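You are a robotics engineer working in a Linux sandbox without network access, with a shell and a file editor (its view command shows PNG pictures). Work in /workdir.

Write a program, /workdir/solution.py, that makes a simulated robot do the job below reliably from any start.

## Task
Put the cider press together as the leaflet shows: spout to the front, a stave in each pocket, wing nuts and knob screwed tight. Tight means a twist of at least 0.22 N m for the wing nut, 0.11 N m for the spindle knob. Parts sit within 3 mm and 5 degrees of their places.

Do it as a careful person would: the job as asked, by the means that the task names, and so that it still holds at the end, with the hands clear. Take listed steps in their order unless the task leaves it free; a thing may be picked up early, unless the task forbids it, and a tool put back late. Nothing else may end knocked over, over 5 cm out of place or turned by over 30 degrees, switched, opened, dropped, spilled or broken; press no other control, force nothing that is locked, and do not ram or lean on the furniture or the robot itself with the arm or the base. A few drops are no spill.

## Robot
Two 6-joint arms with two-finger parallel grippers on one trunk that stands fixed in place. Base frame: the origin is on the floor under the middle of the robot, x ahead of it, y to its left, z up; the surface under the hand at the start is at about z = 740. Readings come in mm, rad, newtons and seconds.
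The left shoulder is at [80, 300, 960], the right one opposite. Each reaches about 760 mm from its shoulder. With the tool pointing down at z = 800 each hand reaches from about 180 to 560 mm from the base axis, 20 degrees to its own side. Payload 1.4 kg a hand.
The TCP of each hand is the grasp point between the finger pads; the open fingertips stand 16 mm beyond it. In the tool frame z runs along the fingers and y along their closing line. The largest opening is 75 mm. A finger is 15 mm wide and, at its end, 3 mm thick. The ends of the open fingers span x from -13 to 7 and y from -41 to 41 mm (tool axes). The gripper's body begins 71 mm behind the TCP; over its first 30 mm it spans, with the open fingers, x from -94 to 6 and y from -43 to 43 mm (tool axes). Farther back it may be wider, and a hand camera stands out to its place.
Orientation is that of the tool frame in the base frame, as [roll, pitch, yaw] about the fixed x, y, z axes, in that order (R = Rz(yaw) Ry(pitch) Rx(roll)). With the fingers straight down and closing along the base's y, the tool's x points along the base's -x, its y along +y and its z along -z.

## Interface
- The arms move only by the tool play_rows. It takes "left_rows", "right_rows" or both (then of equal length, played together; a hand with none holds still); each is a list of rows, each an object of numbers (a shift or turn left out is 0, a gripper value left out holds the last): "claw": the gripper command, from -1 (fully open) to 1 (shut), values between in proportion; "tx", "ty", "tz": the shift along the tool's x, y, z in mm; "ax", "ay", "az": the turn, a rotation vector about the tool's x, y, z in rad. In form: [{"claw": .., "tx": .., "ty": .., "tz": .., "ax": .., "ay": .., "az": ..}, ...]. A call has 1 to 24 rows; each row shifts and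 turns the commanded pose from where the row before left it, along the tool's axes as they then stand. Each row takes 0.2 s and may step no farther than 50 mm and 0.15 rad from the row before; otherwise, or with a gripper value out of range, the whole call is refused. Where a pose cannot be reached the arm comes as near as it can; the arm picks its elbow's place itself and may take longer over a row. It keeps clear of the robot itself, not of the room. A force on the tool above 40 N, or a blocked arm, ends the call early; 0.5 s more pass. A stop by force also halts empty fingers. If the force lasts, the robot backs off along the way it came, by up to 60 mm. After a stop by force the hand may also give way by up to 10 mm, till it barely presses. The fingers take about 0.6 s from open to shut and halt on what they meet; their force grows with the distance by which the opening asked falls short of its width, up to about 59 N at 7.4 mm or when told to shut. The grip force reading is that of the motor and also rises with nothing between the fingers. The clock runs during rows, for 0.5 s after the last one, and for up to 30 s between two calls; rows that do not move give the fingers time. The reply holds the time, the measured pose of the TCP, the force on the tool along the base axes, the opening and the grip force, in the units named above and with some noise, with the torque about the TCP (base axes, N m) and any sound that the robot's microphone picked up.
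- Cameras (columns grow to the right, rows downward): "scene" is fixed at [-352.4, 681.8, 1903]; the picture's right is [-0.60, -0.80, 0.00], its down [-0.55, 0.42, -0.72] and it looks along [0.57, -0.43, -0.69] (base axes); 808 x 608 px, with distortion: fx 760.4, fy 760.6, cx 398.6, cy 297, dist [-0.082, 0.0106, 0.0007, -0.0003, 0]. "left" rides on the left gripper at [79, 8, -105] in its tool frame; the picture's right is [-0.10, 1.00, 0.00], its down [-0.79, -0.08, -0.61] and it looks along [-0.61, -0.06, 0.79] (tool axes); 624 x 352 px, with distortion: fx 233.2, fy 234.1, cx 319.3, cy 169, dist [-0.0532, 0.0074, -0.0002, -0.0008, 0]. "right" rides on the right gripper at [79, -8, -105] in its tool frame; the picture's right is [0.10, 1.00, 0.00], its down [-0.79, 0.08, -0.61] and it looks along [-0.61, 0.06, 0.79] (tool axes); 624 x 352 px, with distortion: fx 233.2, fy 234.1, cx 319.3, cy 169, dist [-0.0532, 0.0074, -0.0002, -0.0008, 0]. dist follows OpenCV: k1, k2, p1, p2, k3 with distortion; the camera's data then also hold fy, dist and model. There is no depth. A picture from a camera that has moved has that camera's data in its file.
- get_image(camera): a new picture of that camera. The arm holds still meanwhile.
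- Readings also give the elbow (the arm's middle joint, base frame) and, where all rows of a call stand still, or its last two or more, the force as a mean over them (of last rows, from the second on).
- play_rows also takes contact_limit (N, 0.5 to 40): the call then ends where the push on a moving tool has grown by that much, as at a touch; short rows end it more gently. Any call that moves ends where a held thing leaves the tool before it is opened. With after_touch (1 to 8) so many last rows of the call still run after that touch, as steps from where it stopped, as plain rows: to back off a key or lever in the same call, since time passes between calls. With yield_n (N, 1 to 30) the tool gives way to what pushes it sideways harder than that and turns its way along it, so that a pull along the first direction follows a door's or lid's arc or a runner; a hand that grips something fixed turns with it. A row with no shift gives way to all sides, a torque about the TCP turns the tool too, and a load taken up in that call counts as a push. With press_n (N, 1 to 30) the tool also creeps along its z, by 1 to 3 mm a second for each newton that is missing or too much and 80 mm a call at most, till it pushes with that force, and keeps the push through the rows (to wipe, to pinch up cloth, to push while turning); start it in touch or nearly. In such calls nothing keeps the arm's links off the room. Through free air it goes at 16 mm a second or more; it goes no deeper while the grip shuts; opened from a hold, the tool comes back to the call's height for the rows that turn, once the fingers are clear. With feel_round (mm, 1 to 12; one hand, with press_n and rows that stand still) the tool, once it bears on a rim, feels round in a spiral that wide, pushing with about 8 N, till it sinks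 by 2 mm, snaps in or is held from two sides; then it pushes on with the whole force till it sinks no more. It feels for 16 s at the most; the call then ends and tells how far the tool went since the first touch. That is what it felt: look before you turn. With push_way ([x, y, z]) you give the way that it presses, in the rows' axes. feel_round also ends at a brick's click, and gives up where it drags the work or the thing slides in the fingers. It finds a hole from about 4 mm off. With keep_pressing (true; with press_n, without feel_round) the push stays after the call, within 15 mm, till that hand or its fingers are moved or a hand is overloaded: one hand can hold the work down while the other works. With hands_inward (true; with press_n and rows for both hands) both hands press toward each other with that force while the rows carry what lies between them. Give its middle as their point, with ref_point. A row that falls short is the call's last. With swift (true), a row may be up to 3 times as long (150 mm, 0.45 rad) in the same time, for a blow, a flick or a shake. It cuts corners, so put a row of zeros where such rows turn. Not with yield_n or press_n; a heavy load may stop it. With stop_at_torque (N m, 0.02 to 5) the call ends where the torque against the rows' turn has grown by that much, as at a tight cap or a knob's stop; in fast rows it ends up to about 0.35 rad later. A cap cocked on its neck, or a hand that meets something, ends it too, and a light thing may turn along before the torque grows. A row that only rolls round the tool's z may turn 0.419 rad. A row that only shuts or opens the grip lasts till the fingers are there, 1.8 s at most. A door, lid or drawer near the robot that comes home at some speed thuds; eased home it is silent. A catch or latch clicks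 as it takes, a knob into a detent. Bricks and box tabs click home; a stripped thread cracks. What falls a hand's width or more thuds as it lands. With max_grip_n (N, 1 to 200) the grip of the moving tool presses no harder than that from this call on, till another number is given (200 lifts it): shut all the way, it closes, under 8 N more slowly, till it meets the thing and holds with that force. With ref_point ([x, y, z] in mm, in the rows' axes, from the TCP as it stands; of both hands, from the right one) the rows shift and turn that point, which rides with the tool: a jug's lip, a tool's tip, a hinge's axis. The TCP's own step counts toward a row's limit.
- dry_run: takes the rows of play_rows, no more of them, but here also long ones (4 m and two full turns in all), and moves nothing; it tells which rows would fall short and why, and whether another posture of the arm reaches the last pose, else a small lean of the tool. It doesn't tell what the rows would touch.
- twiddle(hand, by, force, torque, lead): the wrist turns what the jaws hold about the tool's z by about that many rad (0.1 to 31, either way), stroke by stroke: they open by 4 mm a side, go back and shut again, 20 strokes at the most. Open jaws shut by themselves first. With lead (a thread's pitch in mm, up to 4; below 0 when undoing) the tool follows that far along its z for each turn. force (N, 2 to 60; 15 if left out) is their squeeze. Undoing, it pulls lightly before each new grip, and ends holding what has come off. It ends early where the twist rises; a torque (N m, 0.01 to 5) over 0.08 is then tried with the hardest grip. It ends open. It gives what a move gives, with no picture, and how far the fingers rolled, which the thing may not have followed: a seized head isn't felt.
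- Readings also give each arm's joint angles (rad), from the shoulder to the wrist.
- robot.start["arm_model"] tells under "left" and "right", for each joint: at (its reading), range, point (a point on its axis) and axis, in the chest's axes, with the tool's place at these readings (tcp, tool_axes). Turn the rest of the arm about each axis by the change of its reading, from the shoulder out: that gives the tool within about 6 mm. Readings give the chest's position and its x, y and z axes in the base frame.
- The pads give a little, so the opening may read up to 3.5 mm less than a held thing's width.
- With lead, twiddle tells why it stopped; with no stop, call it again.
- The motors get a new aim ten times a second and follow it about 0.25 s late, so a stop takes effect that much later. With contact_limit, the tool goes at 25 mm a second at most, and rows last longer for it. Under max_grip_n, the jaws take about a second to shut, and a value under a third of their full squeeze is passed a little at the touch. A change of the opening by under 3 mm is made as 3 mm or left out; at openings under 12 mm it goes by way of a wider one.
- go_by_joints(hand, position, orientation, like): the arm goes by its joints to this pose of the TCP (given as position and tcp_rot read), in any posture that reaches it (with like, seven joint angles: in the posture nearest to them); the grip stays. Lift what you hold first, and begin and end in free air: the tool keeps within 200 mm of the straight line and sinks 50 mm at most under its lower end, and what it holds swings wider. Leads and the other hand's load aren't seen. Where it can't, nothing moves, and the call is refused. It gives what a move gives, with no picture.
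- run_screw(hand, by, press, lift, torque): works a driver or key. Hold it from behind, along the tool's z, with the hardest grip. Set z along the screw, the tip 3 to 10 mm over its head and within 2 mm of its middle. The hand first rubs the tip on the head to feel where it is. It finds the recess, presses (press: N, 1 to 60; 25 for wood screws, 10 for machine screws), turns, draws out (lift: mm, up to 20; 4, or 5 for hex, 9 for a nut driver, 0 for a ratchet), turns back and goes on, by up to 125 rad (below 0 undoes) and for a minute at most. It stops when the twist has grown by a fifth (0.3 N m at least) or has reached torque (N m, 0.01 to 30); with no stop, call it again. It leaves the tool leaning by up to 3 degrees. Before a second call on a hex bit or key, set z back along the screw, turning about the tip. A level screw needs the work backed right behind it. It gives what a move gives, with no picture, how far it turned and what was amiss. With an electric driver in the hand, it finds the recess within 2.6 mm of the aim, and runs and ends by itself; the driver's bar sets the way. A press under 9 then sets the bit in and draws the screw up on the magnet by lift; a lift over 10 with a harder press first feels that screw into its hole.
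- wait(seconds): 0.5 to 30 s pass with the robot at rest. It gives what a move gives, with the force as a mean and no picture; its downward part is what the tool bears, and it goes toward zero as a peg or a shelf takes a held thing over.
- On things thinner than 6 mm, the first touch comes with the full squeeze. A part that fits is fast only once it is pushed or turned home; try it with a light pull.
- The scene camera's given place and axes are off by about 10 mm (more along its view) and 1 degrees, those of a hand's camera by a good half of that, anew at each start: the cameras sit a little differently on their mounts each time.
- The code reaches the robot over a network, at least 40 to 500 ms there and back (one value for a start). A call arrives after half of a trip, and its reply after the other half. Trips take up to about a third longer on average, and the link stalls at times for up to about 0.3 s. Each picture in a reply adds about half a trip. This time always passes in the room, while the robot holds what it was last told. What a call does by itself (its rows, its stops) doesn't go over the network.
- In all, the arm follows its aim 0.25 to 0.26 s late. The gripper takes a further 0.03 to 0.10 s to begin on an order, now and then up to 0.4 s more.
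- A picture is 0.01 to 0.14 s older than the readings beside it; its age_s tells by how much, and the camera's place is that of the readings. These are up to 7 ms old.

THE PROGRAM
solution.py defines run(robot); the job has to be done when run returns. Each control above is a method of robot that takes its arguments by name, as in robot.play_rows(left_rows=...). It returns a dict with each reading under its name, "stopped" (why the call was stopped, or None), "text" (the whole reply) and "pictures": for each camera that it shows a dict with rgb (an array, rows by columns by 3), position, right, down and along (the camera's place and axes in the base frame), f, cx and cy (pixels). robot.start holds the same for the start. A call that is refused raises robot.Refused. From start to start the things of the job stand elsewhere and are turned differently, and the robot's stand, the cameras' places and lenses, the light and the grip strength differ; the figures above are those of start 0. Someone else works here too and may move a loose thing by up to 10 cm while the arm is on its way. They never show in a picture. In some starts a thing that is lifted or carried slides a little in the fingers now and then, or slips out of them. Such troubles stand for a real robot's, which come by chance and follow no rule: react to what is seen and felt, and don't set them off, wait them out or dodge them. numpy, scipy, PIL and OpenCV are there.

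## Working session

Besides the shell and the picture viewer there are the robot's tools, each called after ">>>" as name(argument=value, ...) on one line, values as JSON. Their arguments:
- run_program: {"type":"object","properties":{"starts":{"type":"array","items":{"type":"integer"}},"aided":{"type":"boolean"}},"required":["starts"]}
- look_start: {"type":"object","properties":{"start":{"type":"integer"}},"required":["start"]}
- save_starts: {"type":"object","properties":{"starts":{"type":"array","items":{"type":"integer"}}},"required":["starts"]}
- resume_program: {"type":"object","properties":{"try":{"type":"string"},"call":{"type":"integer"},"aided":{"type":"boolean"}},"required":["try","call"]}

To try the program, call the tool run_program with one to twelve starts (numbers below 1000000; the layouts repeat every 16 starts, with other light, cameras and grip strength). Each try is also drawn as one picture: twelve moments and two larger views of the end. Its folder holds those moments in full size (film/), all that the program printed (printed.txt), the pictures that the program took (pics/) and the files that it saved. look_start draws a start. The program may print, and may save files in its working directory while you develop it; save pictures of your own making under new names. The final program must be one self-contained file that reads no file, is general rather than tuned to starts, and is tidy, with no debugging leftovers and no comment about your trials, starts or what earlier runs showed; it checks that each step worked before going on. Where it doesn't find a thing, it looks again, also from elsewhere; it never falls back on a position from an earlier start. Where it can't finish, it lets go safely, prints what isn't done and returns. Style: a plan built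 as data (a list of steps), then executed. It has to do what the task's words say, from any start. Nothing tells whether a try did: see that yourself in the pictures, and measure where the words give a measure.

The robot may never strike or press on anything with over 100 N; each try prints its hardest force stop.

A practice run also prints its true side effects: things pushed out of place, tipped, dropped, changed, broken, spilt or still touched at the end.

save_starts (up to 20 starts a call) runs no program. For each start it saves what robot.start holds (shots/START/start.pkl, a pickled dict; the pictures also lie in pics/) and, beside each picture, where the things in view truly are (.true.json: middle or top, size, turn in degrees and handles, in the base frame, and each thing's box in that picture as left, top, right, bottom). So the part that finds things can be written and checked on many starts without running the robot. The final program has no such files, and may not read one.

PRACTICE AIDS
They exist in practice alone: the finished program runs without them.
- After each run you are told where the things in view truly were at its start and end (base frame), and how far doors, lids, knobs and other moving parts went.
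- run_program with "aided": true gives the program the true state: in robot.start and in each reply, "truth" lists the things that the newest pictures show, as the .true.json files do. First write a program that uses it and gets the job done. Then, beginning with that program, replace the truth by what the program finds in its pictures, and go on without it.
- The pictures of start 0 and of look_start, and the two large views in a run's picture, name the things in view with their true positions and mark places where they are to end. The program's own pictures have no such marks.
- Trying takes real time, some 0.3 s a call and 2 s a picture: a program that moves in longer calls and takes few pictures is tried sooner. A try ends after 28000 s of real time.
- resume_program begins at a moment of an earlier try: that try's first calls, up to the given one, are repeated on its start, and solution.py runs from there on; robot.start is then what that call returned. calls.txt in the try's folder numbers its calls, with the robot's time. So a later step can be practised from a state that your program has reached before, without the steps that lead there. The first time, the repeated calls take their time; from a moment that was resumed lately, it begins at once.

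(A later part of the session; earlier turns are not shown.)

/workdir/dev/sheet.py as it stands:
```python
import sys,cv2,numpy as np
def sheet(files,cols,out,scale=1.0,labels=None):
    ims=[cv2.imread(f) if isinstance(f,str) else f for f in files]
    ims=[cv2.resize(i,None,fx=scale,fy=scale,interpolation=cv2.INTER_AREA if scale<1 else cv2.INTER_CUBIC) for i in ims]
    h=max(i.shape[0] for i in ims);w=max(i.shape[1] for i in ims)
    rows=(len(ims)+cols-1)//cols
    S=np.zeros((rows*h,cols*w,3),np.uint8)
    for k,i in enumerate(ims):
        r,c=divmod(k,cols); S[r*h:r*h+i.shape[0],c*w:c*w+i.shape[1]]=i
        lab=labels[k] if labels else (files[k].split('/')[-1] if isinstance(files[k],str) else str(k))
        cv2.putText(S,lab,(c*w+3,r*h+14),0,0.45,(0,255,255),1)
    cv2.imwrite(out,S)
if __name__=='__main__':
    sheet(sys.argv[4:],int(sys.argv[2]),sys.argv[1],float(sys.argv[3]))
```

View /workdir/view/a.png

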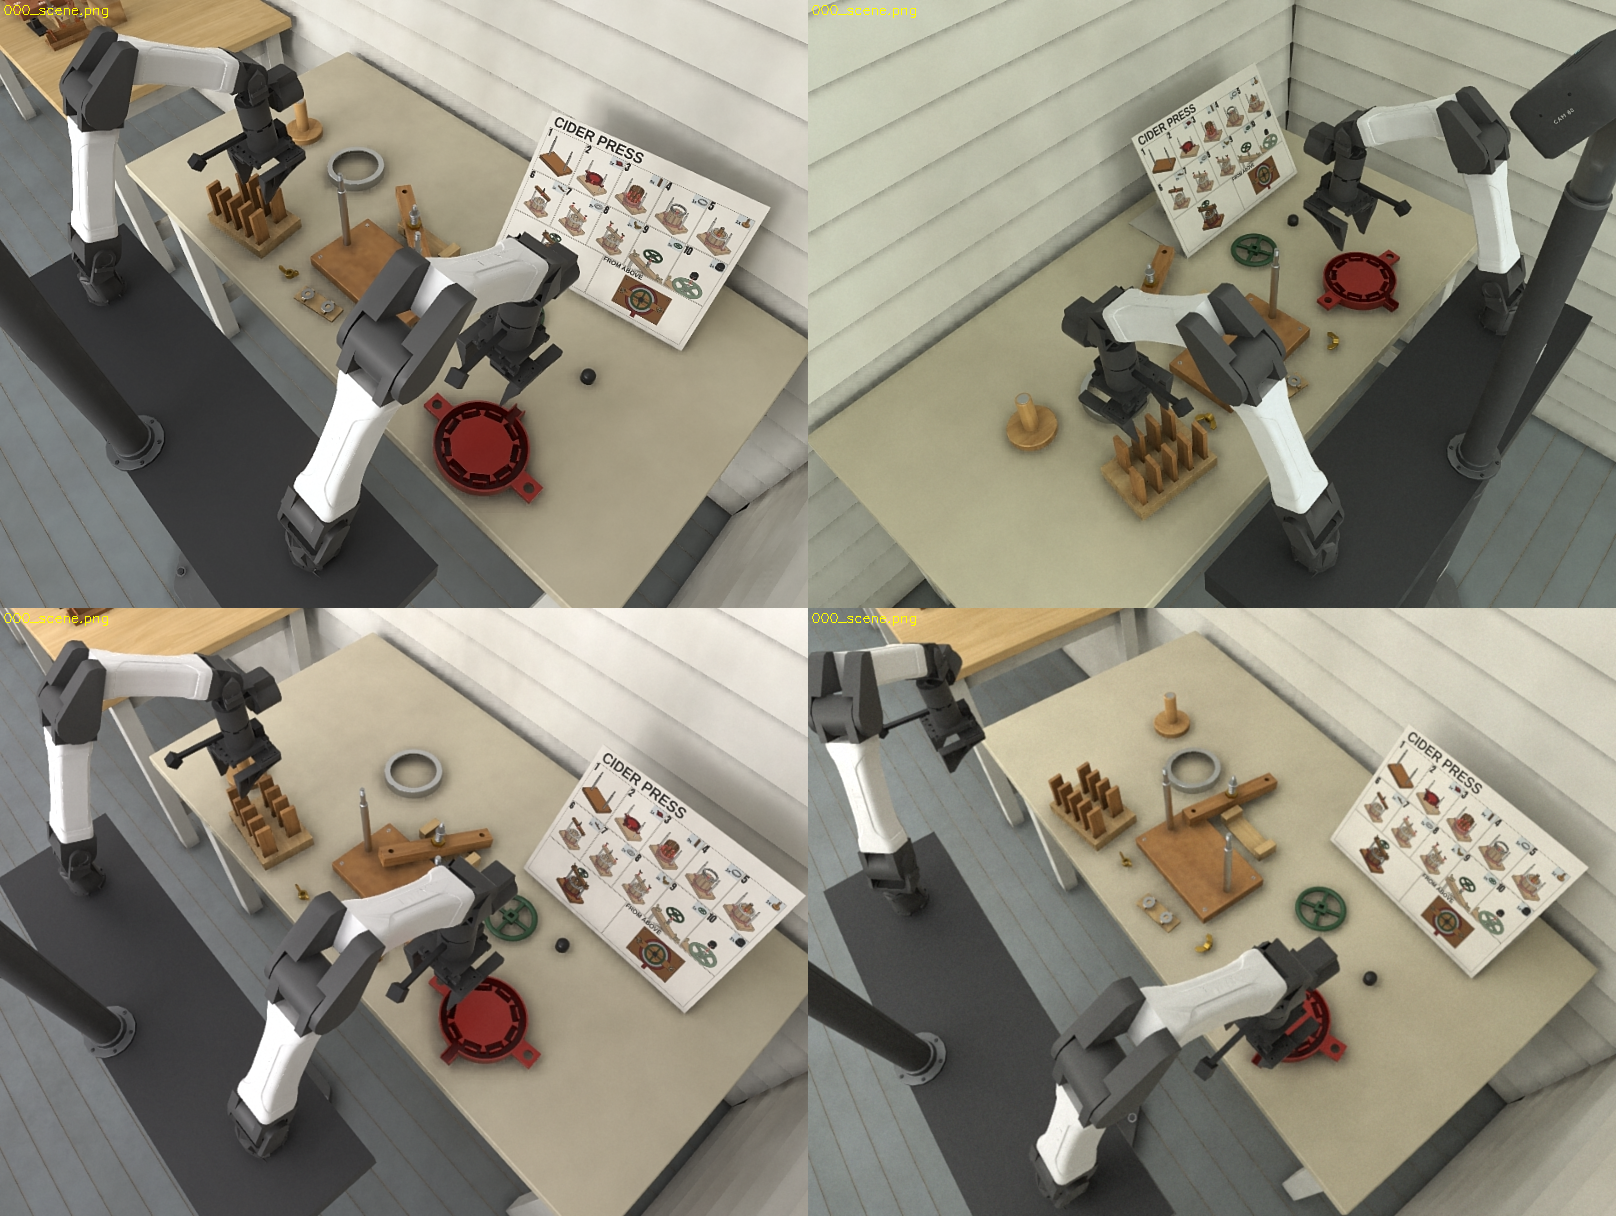

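View /workdir/view/b.png

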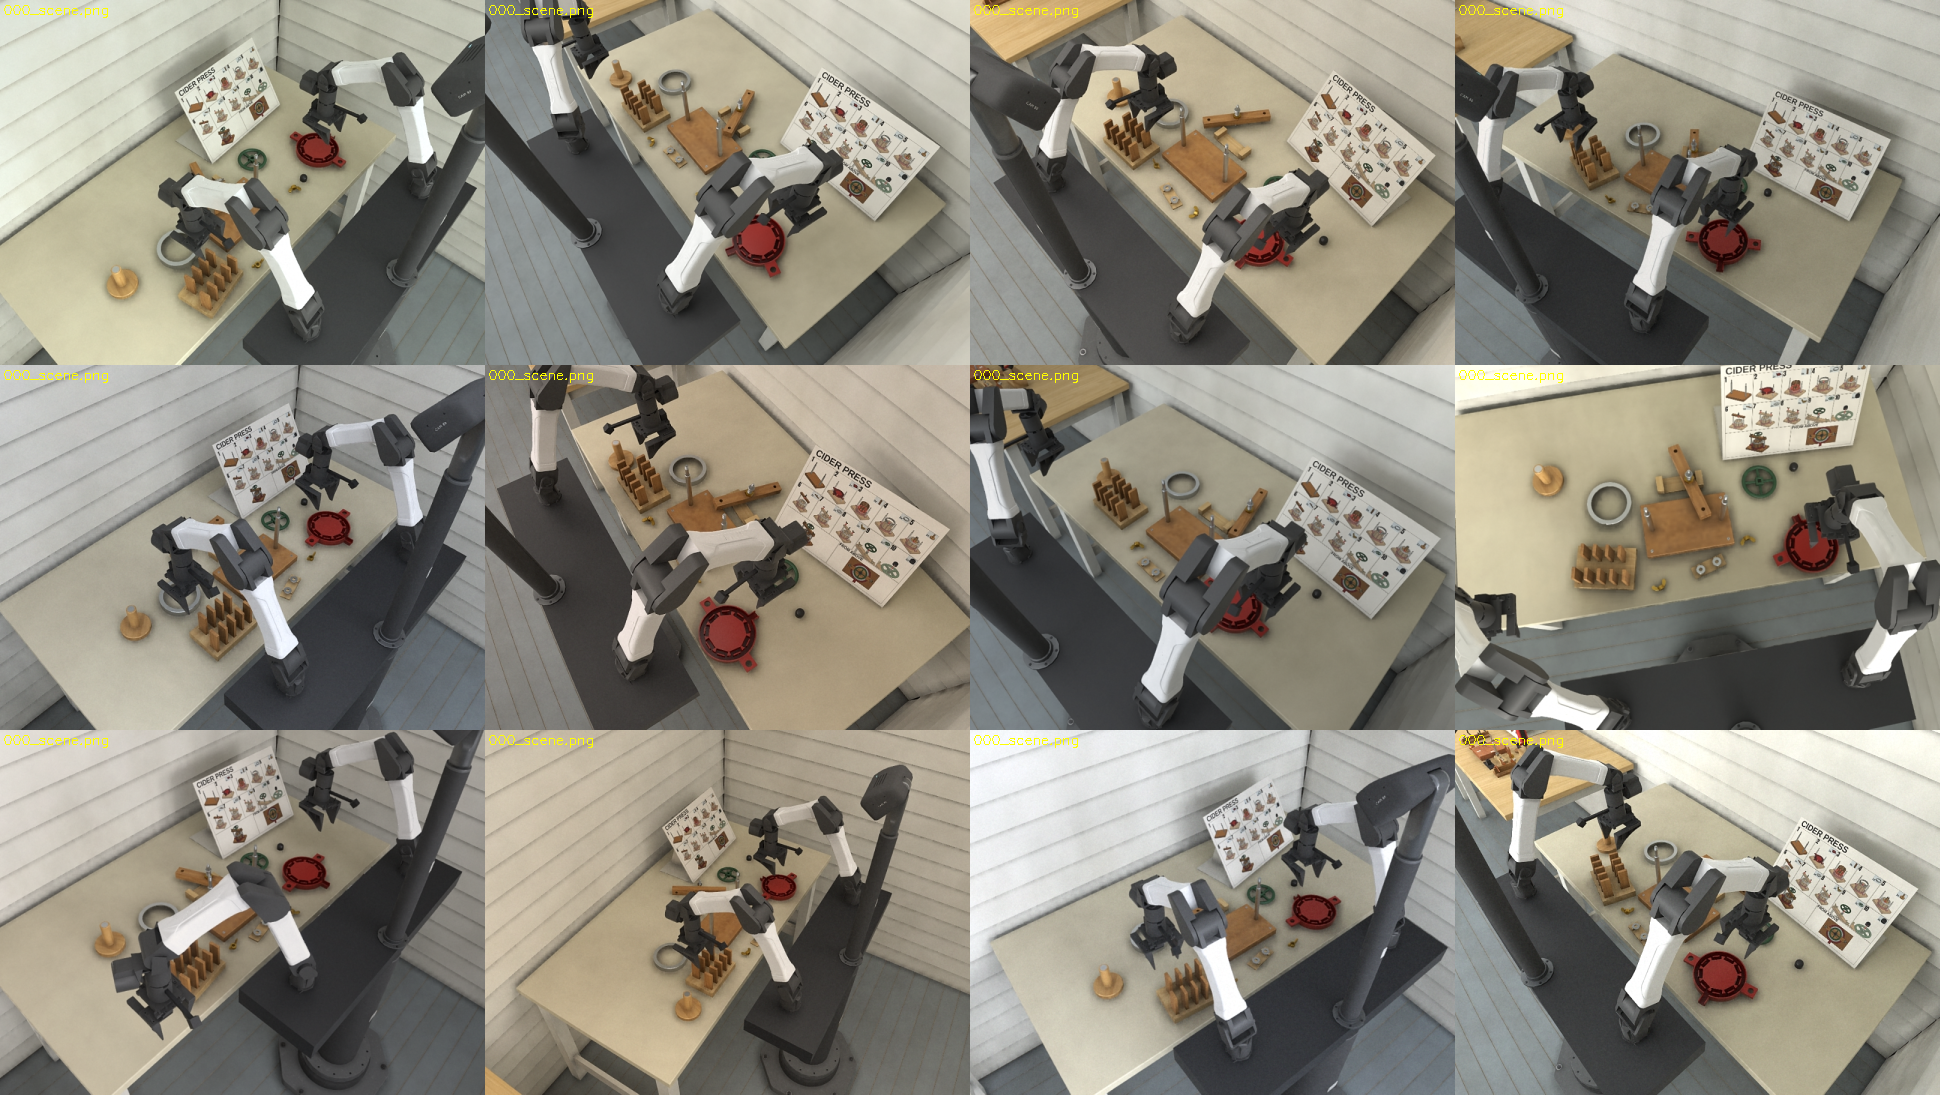

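```bash
cd /workdir; cat > dev/lib0.py <<'E'
import numpy as np, time, pickle
from scipy.spatial.transform import Rotation as Rot
def T(R,p):
    M=np.eye(4);M[:3,:3]=R;M[:3,3]=p;return M
def rz(a): return Rot.from_euler('z',a).as_matrix()
def ry(a): return Rot.from_euler('y',a).as_matrix()
def rx(a): return Rot.from_euler('x',a).as_matrix()
DOWN=np.diag([-1.,1,-1])
def pose(r,h): return T(Rot.from_euler('xyz',r[h+'_tcp_rot']).as_matrix(),r[h+'_position'])
def rows_to(A,B,step=45,turn=0.14,n=None):
    d=B[:3,3]-A[:3,3]; w=Rot.from_matrix(A[:3,:3].T@B[:3,:3]).as_rotvec()
    n=n or max(1,int(np.ceil(max(np.linalg.norm(d)/step,np.linalg.norm(w)/turn))))
    out=[];R=A[:3,:3]
    for i in range(n):
        t=R.T@d/n
        out.append(dict(tx=t[0],ty=t[1],tz=t[2],ax=w[0]/n,ay=w[1]/n,az=w[2]/n))
        R=R@Rot.from_rotvec(w/n).as_matrix()
    return [{k:float(v) for k,v in o.items()} for o in out]
E
cat > solution.py <<'E'
import sys,os,time
sys.path.insert(0,'/workdir/dev')
import numpy as np
from lib0 import *
def run(robot):
    print(os.getcwd(), dir(robot))
    r=robot.start
    cmd={h:pose(r,h) for h in ('left','right')}
    def go(h,B):
        nonlocal r
        rows=rows_to(cmd[h],B)
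        for i in range(0,len(rows),24):
            t=time.time()
            r=robot.play_rows(**{h+'_rows':rows[i:i+24]})
            print(time.time()-t,list(r['pictures']),r['text'])
        cmd[h]=B
        print('want',B[:3,3],'got',r[h+'_position'])
    go('left',T(DOWN,[398,300,1050]))
    go('right',T(DOWN,[398,-300,1050]))
    go('right',T(ry(-0.5)@DOWN,[560,-250,1000]))
    t=time.time(); r=robot.get_image(camera='right'); print(time.time()-t,r.keys(),r['text'])
    go('right',T(ry(-0.5)@DOWN,[640,-250,950]))
    r=robot.get_image(camera='right')
    r=robot.get_image(camera='scene')
    r=robot.get_image(camera='left')
    print(robot.dry_run(right_rows=[dict(tz=300)]))
E
```

```text
(no output)
```

>>> run_program(starts=[0], aided=true)

```text
start 0: the program ran to its end; ended at 9 s after 9 calls; force stops 0; side effects: none; picture: runs/003_start0/film.png
truly, at the start (base frame, mm): juice pan middle [364.0, -302.0, 752.0], turned 85.0 degrees; oak stave middle [307.0, 337.0, 796.0], turned -96.0 degrees; oak stave middle [303.0, 303.0, 796.0], turned -96.0 degrees; oak stave middle [300.0, 269.0, 796.0], turned -96.0 degrees; oak stave middle [296.0, 235.0, 796.0], turned -96.0 degrees; oak stave middle [293.0, 201.0, 796.0], turned -96.0 degrees; oak stave middle [371.0, 313.0, 796.0], turned -96.0 degrees; oak stave middle [367.0, 279.0, 796.0], turned -96.0 degrees; oak stave middle [364.0, 245.0, 796.0], turned -96.0 degrees; oak stave middle [360.0, 211.0, 796.0], turned -96.0 degrees; basket hoop middle [613.0, 237.0, 750.0], turned 102.0 degrees; pressing plate middle [519.0, 449.0, 790.0], turned 140.0 degrees; press yoke middle [679.0, 59.0, 792.0], turned -178.0 degrees; post washer middle [309.0, 16.0, 755.0], turned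 -79.0 degrees; post washer middle [319.0, -35.0, 755.0], turned -79.0 degrees; hand wheel middle [545.0, -217.0, 746.0], turned -88.0 degrees
truly, at the end (base frame, mm): juice pan middle [364.0, -302.0, 752.0], turned 85.0 degrees; oak stave middle [307.0, 337.0, 796.0], turned -96.0 degrees; oak stave middle [303.0, 303.0, 796.0], turned -96.0 degrees; oak stave middle [300.0, 269.0, 796.0], turned -96.0 degrees; oak stave middle [296.0, 235.0, 796.0], turned -96.0 degrees; oak stave middle [293.0, 201.0, 796.0], turned -96.0 degrees; oak stave middle [371.0, 313.0, 796.0], turned -96.0 degrees; oak stave middle [367.0, 279.0, 796.0], turned -96.0 degrees; oak stave middle [364.0, 245.0, 796.0], turned -96.0 degrees; oak stave middle [360.0, 211.0, 796.0], turned -96.0 degrees; basket hoop middle [613.0, 237.0, 750.0], turned 102.0 degrees; pressing plate middle [519.0, 449.0, 790.0], turned 140.0 degrees; press yoke middle [679.0, 59.0, 792.0], turned -178.0 degrees; post washer middle [309.0, 16.0, 755.0], turned -79.0 degrees; post washer middle [319.0, -35.0, 755.0], turned -79.0 degrees; hand wheel middle [545.0, -217.0, 746.0], turned -88.0 degrees
posture reaches the last pose from here)", 'right hand would fall short': "row 1 (row 1: the arm can't take that pose from this posture; short by 300.0 mm and 0.0 rad; no clear posture reaches the last pose from here)", 'truth': [{'name': 'juice pan', 'centre': [364.0, -302.0, 752.0], 'size': [236.0, 184.0, 24.0], 'yaw': 85.0, 'tilt': 0, 'foot_top_z': [740.0, 764.0]}, {'name': 'oak stave', 'centre': [307.0, 337.0, 796.0], 'size': [10.0, 32.0, 100.0], 'yaw': -96.0, 'tilt': 0, 'foot_top_z': [746.0, 846.0]}, {'name': 'oak stave', 'centre': [303.0, 303.0, 796.0], 'size': [10.0, 32.0, 100.0], 'yaw': -96.0, 'tilt': 0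, 'foot_top_z': [746.0, 846.0]}, {'name': 'oak stave', 'centre': [300.0, 269.0, 796.0], 'size': [10.0, 32.0, 100.0], 'yaw': -96.0, 'tilt': 0, 'foot_top_z': [746.0, 846.0]}, {'name': 'oak stave', 'centre': [296.0, 235.0, 796.0], 'size': [10.0, 32.0, 100.0], 'yaw': -96.0, 'tilt': 0, 'foot_top_z': [746.0, 846.0]}, {'name': 'oak stave', 'centre': [293.0, 201.0, 796.0], 'size': [10.0, 32.0, 100.0], 'yaw': -96.0, 'tilt': 0, 'foot_top_z': [746.0, 846.0]}, {'name': 'oak stave', 'centre': [371.0, 313.0, 796.0], 'size': [10.0, 32.0, 100.0], 'yaw': -96.0, 'tilt': 0, 'foot_top_z': [746.0, 846.0]}, {'name': 'oak stave', 'centre': [367.0, 279.0, 796.0], 'size': [10.0, 32.0, 100.0], 'yaw': -96.0, 'tilt': 0, 'foot_top_z': [746.0, 846.0]}, {'name': 'oak stave', 'centre': [364.0, 245.0, 796.0], 'size': [10.0, 32.0, 100.0], 'yaw': -96.0, 'tilt': 0, 'foot_top_z': [746.0, 846.0]}, {'name': 'oak stave', 'centre': [360.0, 211.0, 796.0], 'size': [10.0, 32.0, 100.0], 'yaw': -96.0, 'tilt': 0, 'foot_top_z': [746.0, 846.0]}, {'name': 'basket hoop', 'centre': [613.0, 237.0, 750.0], 'size': [136.0, 134.0, 21.0], 'yaw': 102.0, 'tilt': 0, 'foot_top_z': [740.0, 761.0]}, {'name': 'pressing plate', 'centre': [519.0, 449.0, 790.0], 'size': [94.0, 94.0, 100.0], 'yaw': 140.0, 'tilt': 0, 'foot_top_z': [740.0, 840.0]}, {'name': 'press yoke', 'centre': [679.0, 59.0, 792.0], 'size': [244.0, 34.0, 102.0], 'yaw': -178.0, 'tilt': 8, 'foot_top_z': [725.0, 859.0]}, {'name': 'post washer', 'centre': [309.0, 16.0, 755.0], 'size': [26.0, 26.0, 2.0], 'yaw': -79.0, 'tilt': 0, 'foot_top_z': [754.0, 756.0]}, {'name': 'post washer', 'centre': [319.0, -35.0, 755.0], 'size': [26.0, 26.0, 2.0], 'yaw': -79.0, 'tilt': 0, 'foot_top_z': [754.0, 756.0]}, {'name': 'hand wheel', 'centre': [545.0, -217.0, 746.0], 'size': [112.0, 112.0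, 17.0], 'yaw': -88.0, 'tilt': 0, 'foot_top_z': [738.0, 755.0]}], 'pictures': {}}
```

```bash
cd /workdir; ls -R runs/003_start0; cat runs/003_start0/calls.txt; cut -c1-600 runs/003_start0/printed.txt | head -150
```

```text
runs/003_start0:
calls.txt
film
film.png
pics
printed.txt
solution.py

runs/003_start0/film:
00_0s.png
01_0s.png
02_7s.png
03_7s.png
04_7s.png
05_7s.png
06_8s.png
07_8s.png
08_8s.png
09_8s.png
10_9s.png
11_9s.png

runs/003_start0/pics:
000_left.json
000_left.png
000_right.json
000_right.png
000_scene.json
000_scene.png
004_right.json
004_right.png
007_right.json
007_right.png
008_scene.json
008_scene.png
009_left.json
009_left.png
1 1.5 s play_rows
2 3.1 s play_rows
3 4.7 s play_rows
4 5.0 s get_image
5 6.6 s play_rows
6 7.0 s get_image
7 7.5 s get_image
8 8.0 s get_image
9 8.4 s dry_run
/workdir/runs/003_start0 ['Refused', '__class__', '__delattr__', '__dict__', '__dir__', '__doc__', '__eq__', '__firstlineno__', '__format__', '__ge__', '__getattr__', '__getattribute__', '__getstate__', '__gt__', '__hash__', '__init__', '__init_subclass__', '__le__', '__lt__', '__module__', '__ne__', '__new__', '__reduce__', '__reduce_ex__', '__repr__', '__setattr__', '__sizeof__', '__static_attributes__', '__str__', '__subclasshook__', '__weakref__', '_answer', '_n', 'start']
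1.026167631149292 [] time_s: 1.5
left_position: [399.3, 300.0, 1007.9]
left_tcp_rot: [3.133, 0.008, 3.138]
left_wrist_force: [3.4, 0.6, 1.4]
left_ft_torque: [0.02, 0.0, 0.02]
left_grip_width: 75.0
left_grasp_force: 0.1
left_joint angles: [0.003, 0.447, 0.0, 1.162, 1.524, 1.58, 0.0]
left_elbow: [194.0, 299.1, 1198.0]
left hand out of reach, approached as far as the arm can: row 4 (row 4: joint 4 at its end (1 is at the shoulder); short by 41.0 mm and 0.0 rad)
right_position: [396.2, -300.5, 883.7]
right_tcp_rot: [3.138, -0.009, -3.141]
right_wrist_force: [-0.7, -0.1, 0.7]
right_ft_torque: [0.01, -0.02, 0.01]
right_grip_width: 75.0
right_grasp_force: 0.0
right_joint angles: [-0.003, 0.473, 0.0, 1.625, 1.052, 1.567, -0.002]
right_elbow: [200.1, -300.0, 1194.8]
left joints allow a turn about the tool's z of: [2.094, -2.094]
chest position: [0.0, -0.1, 960.0]
chest axes: [[1.0, 0.0, 0.0], [0.0, 1.0, 0.0], [0.0, 0.0, 1.0]]
want [ 398.  300. 1050.] got [399.3, 300.0, 1007.9]
1.0210330486297607 [] time_s: 3.1
left_position: [399.1, 300.0, 1008.1]
left_tcp_rot: [3.133, 0.007, 3.138]
left_wrist_force: [-2.0, 0.3, -0.4]
left_ft_torque: [0.0, -0.01, 0.0]
left_grip_width: 75.0
left_grasp_force: 0.0
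left_joint angles: [0.003, 0.449, 0.0, 1.161, 1.525, 1.58, 0.0]
left_elbow: [194.0, 299.1, 1198.0]
right_position: [397.7, -299.4, 1009.0]
right_tcp_rot: [3.14, 0.0, -3.14]
right_wrist_force: [-2.3, -1.4, -1.0]
right_ft_torque: [-0.01, 0.01, -0.01]
right_grip_width: 75.0
right_grasp_force: 0.1
right_joint angles: [0.002, 0.45, 0.0, 1.155, 1.536, 1.569, -0.002]
right_elbow: [194.9, -300.0, 1198.1]
right hand out of reach, approached as far as the arm can: row 4 (row 4: joint 4 at its end (1 is at the shoulder); short by 40.0 mm and 0.0 rad)
right joints allow a turn about the tool's z of: [2.094, -2.094]
chest position: [0.0, -0.1, 960.0]
chest axes: [[1.0, 0.0, 0.0], [0.0, 1.0, 0.0], [0.0, 0.0, 1.0]]
want [ 398. -300. 1050.] got [397.7, -299.4, 1009.0]
1.0318102836608887 [] time_s: 4.7
left_position: [399.0, 300.0, 1008.4]
left_tcp_rot: [3.136, 0.005, 3.136]
left_wrist_force: [-1.9, -0.7, -0.9]
left_ft_torque: [0.0, 0.01, 0.02]
left_grip_width: 75.0
left_grasp_force: 0.0
left_joint angles: [0.002, 0.45, 0.0, 1.157, 1.529, 1.576, -0.002]
left_elbow: [195.1, 299.9, 1197.9]
right_position: [560.6, -249.6, 960.6]
right_tcp_rot: [3.138, 0.498, 3.138]
right_wrist_force: [3.3, 0.3, 0.5]
right_ft_torque: [0.01, 0.07, -0.06]
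right_grip_width: 75.0
right_grasp_force: 0.1
right_joint angles: [0.108, 0.634, 0.0, 1.098, 0.916, 1.62, 0.098]
right_elbow: [234.9, -281.0, 1172.9]
right joints allow a turn about the tool's z of: [1.92, -2.094]
chest position: [0.0, -0.1, 960.0]
chest axes: [[1.0, 0.0, 0.0], [0.0, 1.0, 0.0], [0.0, 0.0, 1.0]]
want [ 560. -250. 1000.] got [560.6, -249.6, 960.6]
0.8441500663757324 dict_keys(['stopped', 'text', 'taken', 'truth', 'pictures']) taken
0.9494128227233887 [] time_s: 6.6
left_position: [399.1, 300.0, 1008.4]
left_tcp_rot: [3.136, 0.005, 3.138]
left_wrist_force: [-2.3, -0.6, -1.4]
left_ft_torque: [-0.01, -0.06, 0.0]
left_grip_width: 75.0
left_grasp_force: 0.1
left_joint angles: [0.002, 0.45, 0.0, 1.157, 1.529, 1.576, -0.002]
left_elbow: [195.1, 299.9, 1197.9]
right_position: [635.7, -248.1, 902.7]
right_tcp_rot: [-3.14, 0.487, 3.14]
right_wrist_force: [3.8, -0.2, 1.0]
right_ft_torque: [0.0, 0.06, -0.05]
right_grip_width: 75.0
right_grasp_force: 0.1
right_joint angles: [0.096, 1.176, 0.0, 0.333, 1.147, 1.618, 0.087]
right_elbow: [322.9, -274.9, 1060.9]
right joints allow a turn about the tool's z of: [1.92, 0.0]
chest position: [-0.1, -0.1, 960.0]
chest axes: [[1.0, 0.0, 0.0001], [0.0, 1.0, 0.0], [-0.0001, 0.0, 1.0]]
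want [ 640. -250.  950.] got [635.7, -248.1, 902.7]
{'stopped': None, 'text': "right hand would fall short: row 1 (row 1: the arm can't take that pose from this posture; short by 300.0 mm and 0.0 rad; no clear posture reaches the last pose from here)", 'right hand would fall short': "row 1 (row 1: the arm can't take that pose from this posture; short by 300.0 mm and 0.0 rad; no clear posture reaches the last pose from here)", 'truth': [{'name': 'juice pan', 'centre': [364.0, -302.0, 752.0], 'size': [236.0, 184.0, 24.0], 'yaw': 85.0, 'tilt': 0, 'foot_top_z': [740.0, 764.0]}, {'name': 'oak stave', 'centre': [307.0, 337.0, 796.0], 'size': [10.0, 3
```

View /workdir/runs/003_start0/film.png

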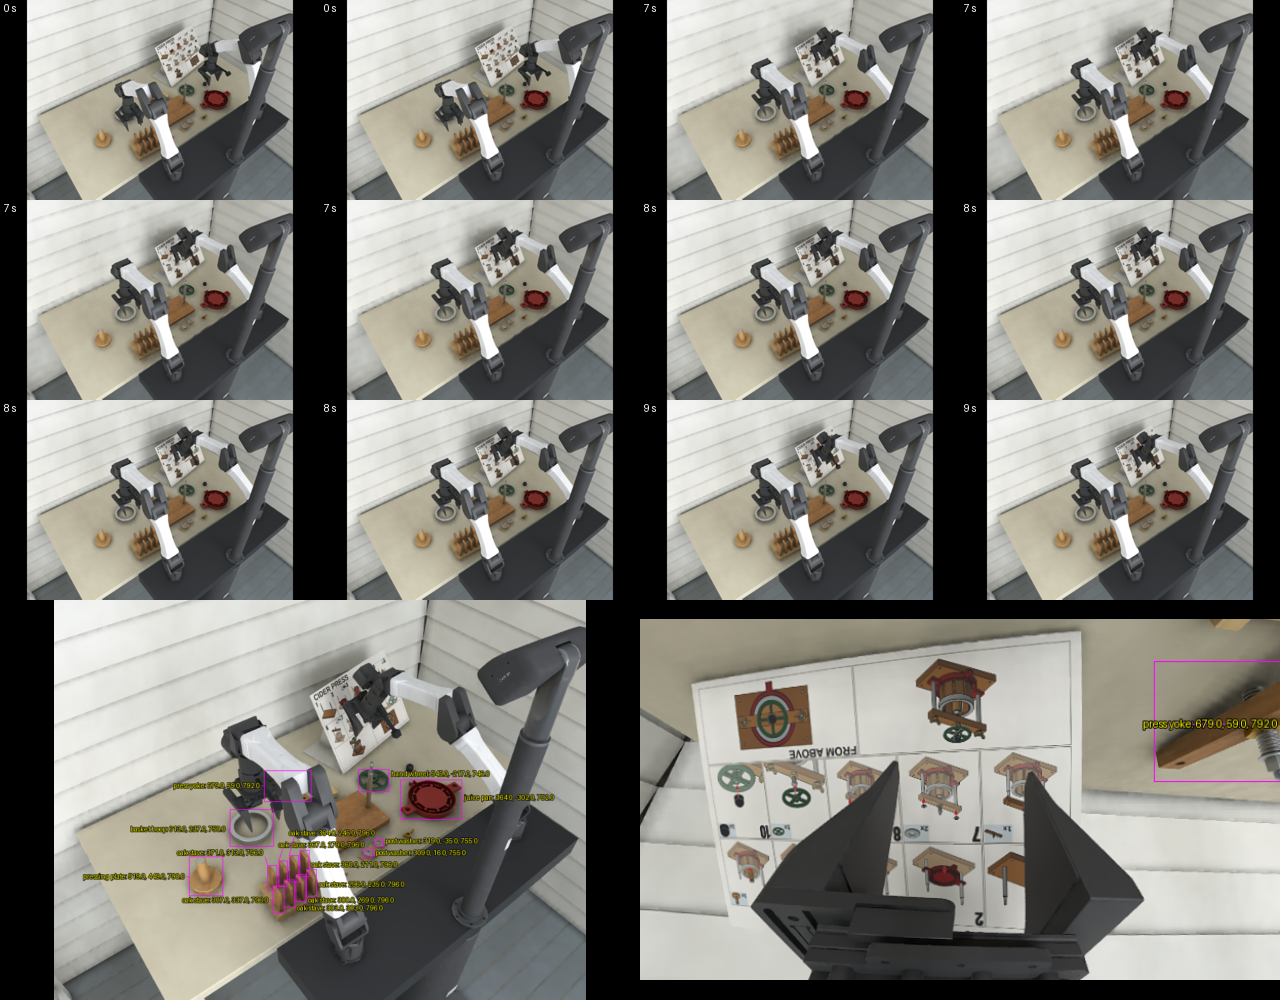

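```bash
cd /workdir; cat > dev/kin0.py <<'E'
import pickle,numpy as np
from scipy.spatial.transform import Rotation as Rot
np.set_printoptions(precision=4,suppress=True,linewidth=150)
# joints back to zero to recover a clean model
for s in (0,1,5,7):
  d=pickle.load(open(f'shots/{s}/start.pkl','rb'))
  for h in ('left','right'):
    m=d['arm_model'][h]
    P=np.array(m['point']);A=np.array(m['axis']);q=np.array(m['at']);tcp=np.array(m['tcp']);ax=np.array(m['tool_axes'])
    tgt=np.array([0,0,0,0,0,np.pi/2,0])
    for i in range(7):
        if i==2: continue
        R=Rot.from_rotvec(A[i]/np.linalg.norm(A[i])*(tgt[i]-q[i])).as_matrix()
        P[i+1:]=(P[i+1:]-P[i])@R.T+P[i];A[i+1:]=A[i+1:]@R.T;tcp=R@(tcp-P[i])+P[i];ax=ax@R.T
    print(s,h,d[h+'_position'],d[h+'_tcp_rot'],d['chest position'])
    if s<2: print(np.c_[P,A],tcp,ax,m['range'])
E
python3 dev/kin0.py; python3 -c "
import cv2
a=cv2.imread('runs/003_start0/pics/007_right.png');b=cv2.imread('runs/003_start0/pics/004_right.png')
import numpy as np
cv2.imwrite('view/a.png',cv2.resize(np.vstack([a[::-1,::-1],b[::-1,::-1]]),None,fx=2.5,fy=2.5,interpolation=cv2.INTER_CUBIC))"
```

```text
0 left [398.3, 299.7, 883.8] [3.129, 0.002, 3.133] [0.0, -0.1, 960.0]
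[[ 60.     300.     -40.9      0.       0.      -1.    ]
 [ 80.0009 299.95     0.      -0.       1.       0.    ]
 [ 80.0009 299.95     0.       0.       0.       0.    ]
 [ 79.9644 299.9493 263.9997  -0.       1.       0.    ]
 [ 19.8854 299.965  509.045   -0.       1.      -0.    ]
 [-19.5253 299.9612 583.0932  -1.      -0.      -0.0001]
 [ 19.9227 300.0288 618.3485   0.0001   0.0001  -1.    ]] [ 63.8968 299.9917 749.4055] [[ 1.     -0.      0.0001]
 [ 0.      1.      0.0001]
 [-0.0001 -0.0001  1.    ]] [[-2.58309, 3.01942], [-1.53589, 2.05949], [0.0, 0.0], [0.03491, 3.05433], [-1.53589, 1.53589], [0.03491, 3.10669], [-2.05949, 2.05949]]
0 right [396.2, -300.4, 883.7] [3.138, -0.009, -3.141] [0.0, -0.1, 960.0]
[[  60.     -300.      -40.9       0.        0.        1.    ]
 [  79.9999 -299.9476    0.       -0.        1.        0.    ]
 [  79.9999 -299.9476    0.        0.        0.        0.    ]
 [  79.9934 -299.9348  264.0022   -0.        1.        0.    ]
 [  19.9696 -300.0068  509.0437   -0.        1.       -0.    ]
 [ -19.4658 -300.0067  583.1089    1.        0.       -0.    ]
 [  20.0345 -300.0446  618.3484    0.0001    0.        1.    ]] [  64.0157 -299.9487  749.4304] [[ 1.      0.0001 -0.0001]
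 [-0.0001  1.     -0.    ]
 [ 0.0001  0.      1.    ]] [[-2.58309, 3.01942], [-1.53589, 2.05949], [0.0, 0.0], [0.03491, 3.05433], [-1.53589, 1.53589], [0.03491, 3.10669], [-2.05949, 2.05949]]
1 left [396.1, 301.6, 887.7] [3.138, -0.009, 3.141] [0.1, 0.1, 959.9]
[[ 60.     300.     -40.9      0.       0.      -1.    ]
 [ 79.9999 299.9512  -0.      -0.0001   1.       0.    ]
 [ 79.9999 299.9512  -0.       0.       0.       0.    ]
 [ 80.0259 299.9527 264.0392  -0.0001   1.      -0.    ]
 [ 20.0724 299.9419 509.0501  -0.0001   1.      -0.    ]
 [-19.3998 299.9425 582.9953  -1.      -0.0001  -0.0001]
 [ 20.0808 300.0332 618.3551   0.0001  -0.0001  -1.    ]] [ 64.0938 299.9525 749.3603] [[ 1.      0.      0.0001]
 [-0.      1.     -0.0001]
 [-0.0001  0.0001  1.    ]] [[-2.58309, 3.01942], [-1.53589, 2.05949], [0.0, 0.0], [0.03491, 3.05433], [-1.53589, 1.53589], [0.03491, 3.10669], [-2.05949, 2.05949]]
1 right [398.1, -302.1, 883.4] [-3.136, -0.002, 3.14] [0.1, 0.1, 959.9]
[[  60.     -300.      -40.9       0.        0.        1.    ]
 [  79.9999 -299.9266    0.        0.        1.        0.    ]
 [  79.9999 -299.9266    0.        0.        0.        0.    ]
 [  79.9826 -299.9804  263.9614    0.        1.        0.    ]
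 [  19.9229 -299.9835  508.896     0.        1.        0.    ]
 [ -19.6329 -300.0366  582.9132    1.       -0.       -0.    ]
 [  19.893  -300.0243  618.1965   -0.        0.        1.    ]] [  63.9162 -300.0186  749.1908] [[ 1.      0.0001  0.    ]
 [-0.      1.     -0.    ]
 [-0.      0.      1.    ]] [[-2.58309, 3.01942], [-1.53589, 2.05949], [0.0, 0.0], [0.03491, 3.05433], [-1.53589, 1.53589], [0.03491, 3.10669], [-2.05949, 2.05949]]
5 left [265.1, 591.3, 882.8] [3.13, 0.004, -3.14] [0.1, -0.0, 960.0]
5 right [394.8, -302.3, 883.0] [-3.133, -0.016, 3.14] [0.1, -0.0, 960.0]
7 left [214.4, 615.4, 885.7] [3.129, -0.007, -3.141] [-0.1, 0.1, 959.8]
7 right [398.8, -301.7, 882.5] [-3.138, 0.002, 3.14] [-0.1, 0.1, 959.8]
```

View /workdir/view/a.png

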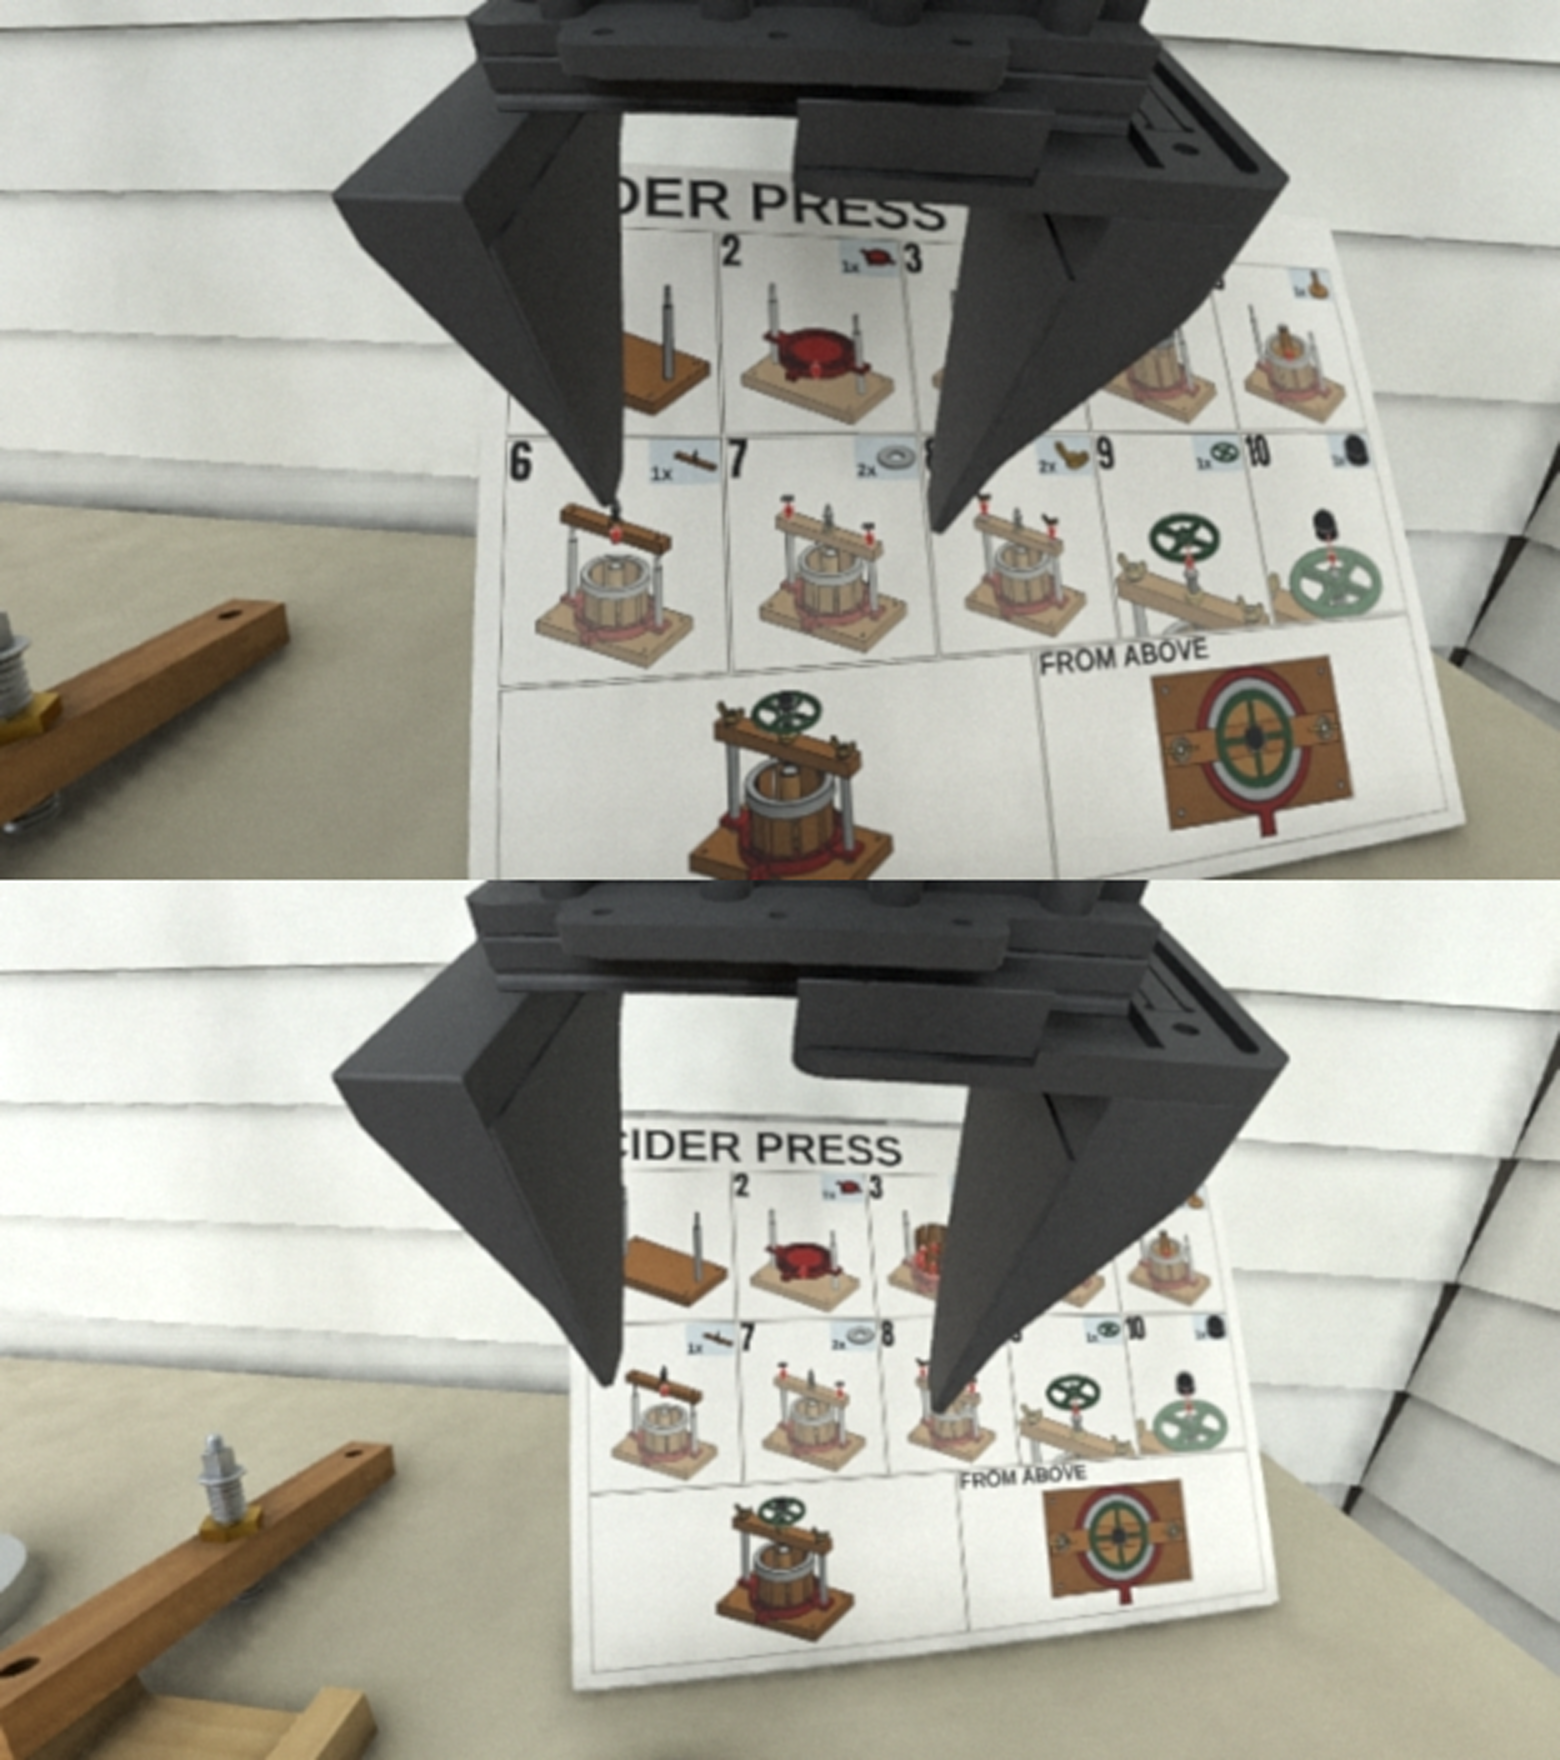

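```bash
cd /workdir; cat >> dev/lib0.py <<'E'

SIDE={'left':1,'right':-1}
LO=np.array([-2.58,-1.536,0.035,-1.536,-1.536,-2.059]);HI=np.array([2.58,2.059,3.054,1.536,1.536,2.059])
def q_of(r,h):
    a=r[h+'_joint angles'];s=-SIDE[h]
    return np.array([s*a[0],a[1],a[3],a[4],s*(a[5]-np.pi/2),s*a[6]])
def tr(*p): return T(np.eye(3),p)
def fk_all(h,q):
    M=T(rz(q[0]),[60,300*SIDE[h],960]);out=[M]
    M=M@T(ry(q[1]),[20,0,0]);out.append(M)
    M=M@T(ry(q[2]),[0,0,264]);out.append(M)
    M=M@T(ry(q[3]),[-60,0,245]);out.append(M)
    M=M@T(rx(q[4]),[0,0,74.05]);out.append(M)
    M=M@T(rz(q[5]),[0,0,0]);out.append(M)
    out.append(M@tr(44,0,166.3))
    return out
def fk(h,q): return fk_all(h,q)[-1]
def ik(h,M):
    R=M[:3,:3];W=M[:3,3]-R@[44,0,166.3]-[60,300*SIDE[h],960]
    q1=np.arctan2(W[1],W[0]);A=rz(-q1)@R
    q5=np.arcsin(np.clip(-A[1,2],-1,1));p=np.arctan2(A[0,2],A[2,2]);q6=np.arctan2(A[1,0],A[1,1])
    if p<-0.5:p+=2*np.pi
    u=np.hypot(W[0],W[1])-20-74.05*np.sin(p);v=W[2]-74.05*np.cos(p)
    L=np.hypot(60,245);c=(u*u+v*v-264**2-L*L)/(2*264*L)
    if abs(c)>1:return None
    e=np.arccos(c);q2=np.arctan2(u,v)-np.arctan2(L*np.sin(e),264+L*np.cos(e));q3=e+np.arctan2(60,245)
    return np.array([q1,q2,q3,p-q2-q3,q5,q6])
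def margin(h,M):
    q=ik(h,M)
    if q is None:return -9
    return min((q-LO).min(),(HI-q).min(),q[2]-0.3)
def cam_nom(h):
    s=SIDE[h]
    al=np.array([-0.61,-0.06*s,0.79]);ri=np.array([-0.1*s,1,0]);al/=np.linalg.norm(al);ri-=al*(ri@al);ri/=np.linalg.norm(ri)
    return T(np.c_[ri,np.cross(al,ri),al],[79,8*s,-105])
def cam_T(p): 
    R=np.c_[p['right'],p['down'],p['along']];u,_,v=np.linalg.svd(R);return T(u@v,p['position'])
def ray(p,uv):
    import cv2
    K=np.array([[p['f'],0,p['cx']],[0,p['fy'],p['cy']],[0,0,1]])
    n=cv2.undistortPoints(np.array(uv,float).reshape(-1,1,2),K,np.array(p['dist'],float)).reshape(-1,2)
    return np.c_[n,np.ones(len(n))]
def on_z(p,uv,z,C=None):
    C=cam_T(p) if C is None else C
    d=ray(p,uv)@C[:3,:3].T
    return C[:3,3]+d*((z-C[2,3])/d[:,2])[:,None]
E
python3 - <<'E'
import sys;sys.path.insert(0,'dev')
from lib0 import *
import cv2
np.set_printoptions(precision=3,suppress=True,linewidth=150)
for s in (0,5):
  d=pickle.load(open(f'shots/{s}/start.pkl','rb'))
  for h in SIDE:
    q=q_of(d,h);print(q,ik(h,pose(d,h)),fk(h,q)[:3,3],d[h+'_position'])
    print(np.linalg.inv(pose(d,h))@cam_T(d['pictures'][h]))
# top views
ims=[]
for s in range(16):
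    d=pickle.load(open(f'shots/{s}/start.pkl','rb'));p=d['pictures']['scene'];C=cam_T(p)
    X,Y=np.meshgrid(np.arange(950,200,-2.),np.arange(700,-550,-2.),indexing='ij')
    P=(np.stack([X,Y,X*0+755],-1).reshape(-1,3)-C[:3,3])@C[:3,:3]
    K=np.array([[p['f'],0,p['cx']],[0,p['fy'],p['cy']],[0,0,1]])
    uv=cv2.projectPoints(P,np.zeros(3),np.zeros(3),K,p['dist'])[0].reshape(*X.shape,2).astype('f4')
    im=cv2.remap(p['rgb'][...,::-1],uv,None,cv2.INTER_LINEAR)
    for x in range(300,1000,100): cv2.line(im,(0,(950-x)//2),(625,(950-x)//2),(255,255,0) if x==500 else (160,160,160),1)
    for y in range(-500,700,100): cv2.line(im,((700-y)//2,0),((700-y)//2,375),(255,255,0) if y==0 else (160,160,160),1)
    ims.append(im)
from sheet import sheet
sheet(ims,3,'view/a.png')
for r in range(300,620,20):
    row=[]
    for tilt in (0,10,20,30,45,60):
        zs=[z for z in range(740,1250,2) if margin('left',T(ry(-np.radians(tilt))@DOWN,[60+r,300,z]))>0.02]
        row.append((min(zs),max(zs)) if zs else None)
    print(r,row)
E
```

```text
[-0.007  0.471  1.625  1.044 -0.012  0.002] [-0.007  0.471  1.626  1.043 -0.013  0.001] [398.249 299.75  883.921] [398.3, 299.7, 883.8]
[[  -0.098   -0.787   -0.609   79.151]
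 [   0.995   -0.077   -0.061    8.147]
 [   0.001   -0.612    0.791 -105.464]
 [   0.       0.       0.       1.   ]]
[-0.003  0.473  1.625  1.052 -0.004 -0.002] [-0.003  0.474  1.624  1.053 -0.004 -0.003] [ 396.169 -300.465  883.633] [396.2, -300.4, 883.7]
[[   0.097   -0.786   -0.61    80.752]
 [   0.995    0.077    0.06    -7.276]
 [   0.      -0.613    0.79  -104.904]
 [   0.       0.       0.       1.   ]]
[ 0.86   0.469  1.634  1.03  -0.005  0.859] [ 0.861  0.467  1.635  1.028 -0.005  0.86 ] [265.197 590.737 882.461] [265.1, 591.3, 882.8]
[[  -0.096   -0.789   -0.607   78.969]
 [   0.995   -0.075   -0.059    7.746]
 [   0.      -0.61     0.792 -105.134]
 [   0.       0.       0.       1.   ]]
[-0.002  0.476  1.625  1.058  0.009  0.   ] [-0.002  0.476  1.625  1.057  0.009 -0.001] [ 394.497 -302.2    882.975] [394.8, -302.3, 883.0]
[[   0.098   -0.788   -0.608   78.479]
 [   0.995    0.077    0.06    -7.124]
 [   0.      -0.611    0.791 -104.9  ]
 [   0.       0.       0.       1.   ]]
300 [(740, 1018), (740, 1064), (740, 1110), (740, 1156), (740, 1230), (774, 1248)]
320 [(740, 1012), (740, 1060), (740, 1108), (740, 1156), (740, 1230), (758, 1248)]
340 [(740, 1002), (740, 1054), (740, 1104), (740, 1152), (740, 1228), (740, 1248)]
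360 [(740, 992), (740, 1046), (740, 1098), (740, 1148), (740, 1224), (740, 1248)]
380 [(740, 978), (740, 1036), (740, 1090), (740, 1142), (740, 1218), (740, 1248)]
400 [(740, 962), (740, 1024), (740, 1080), (740, 1134), (740, 1210), (740, 1248)]
420 [(740, 942), (740, 1010), (740, 1070), (740, 1124), (740, 1202), (740, 1248)]
440 [(740, 916), (740, 992), (740, 1054), (740, 1112), (740, 1190), (740, 1248)]
460 [(740, 884), (740, 970), (740, 1038), (740, 1098), (740, 1176), (740, 1248)]
480 [(740, 828), (740, 940), (740, 1016), (740, 1080), (740, 1162), (740, 1238)]
500 [None, (740, 900), (740, 988), (740, 1058), (740, 1144), (740, 1224)]
520 [None, (740, 836), (740, 954), (740, 1032), (740, 1126), (740, 1210)]
540 [None, None, (740, 910), (740, 1002), (740, 1106), (740, 1194)]
560 [None, None, (740, 848), (740, 966), (740, 1082), (740, 1176)]
580 [None, None, None, (740, 922), (740, 1056), (740, 1156)]
600 [None, None, None, (740, 864), (740, 1026), (740, 1134)]
```

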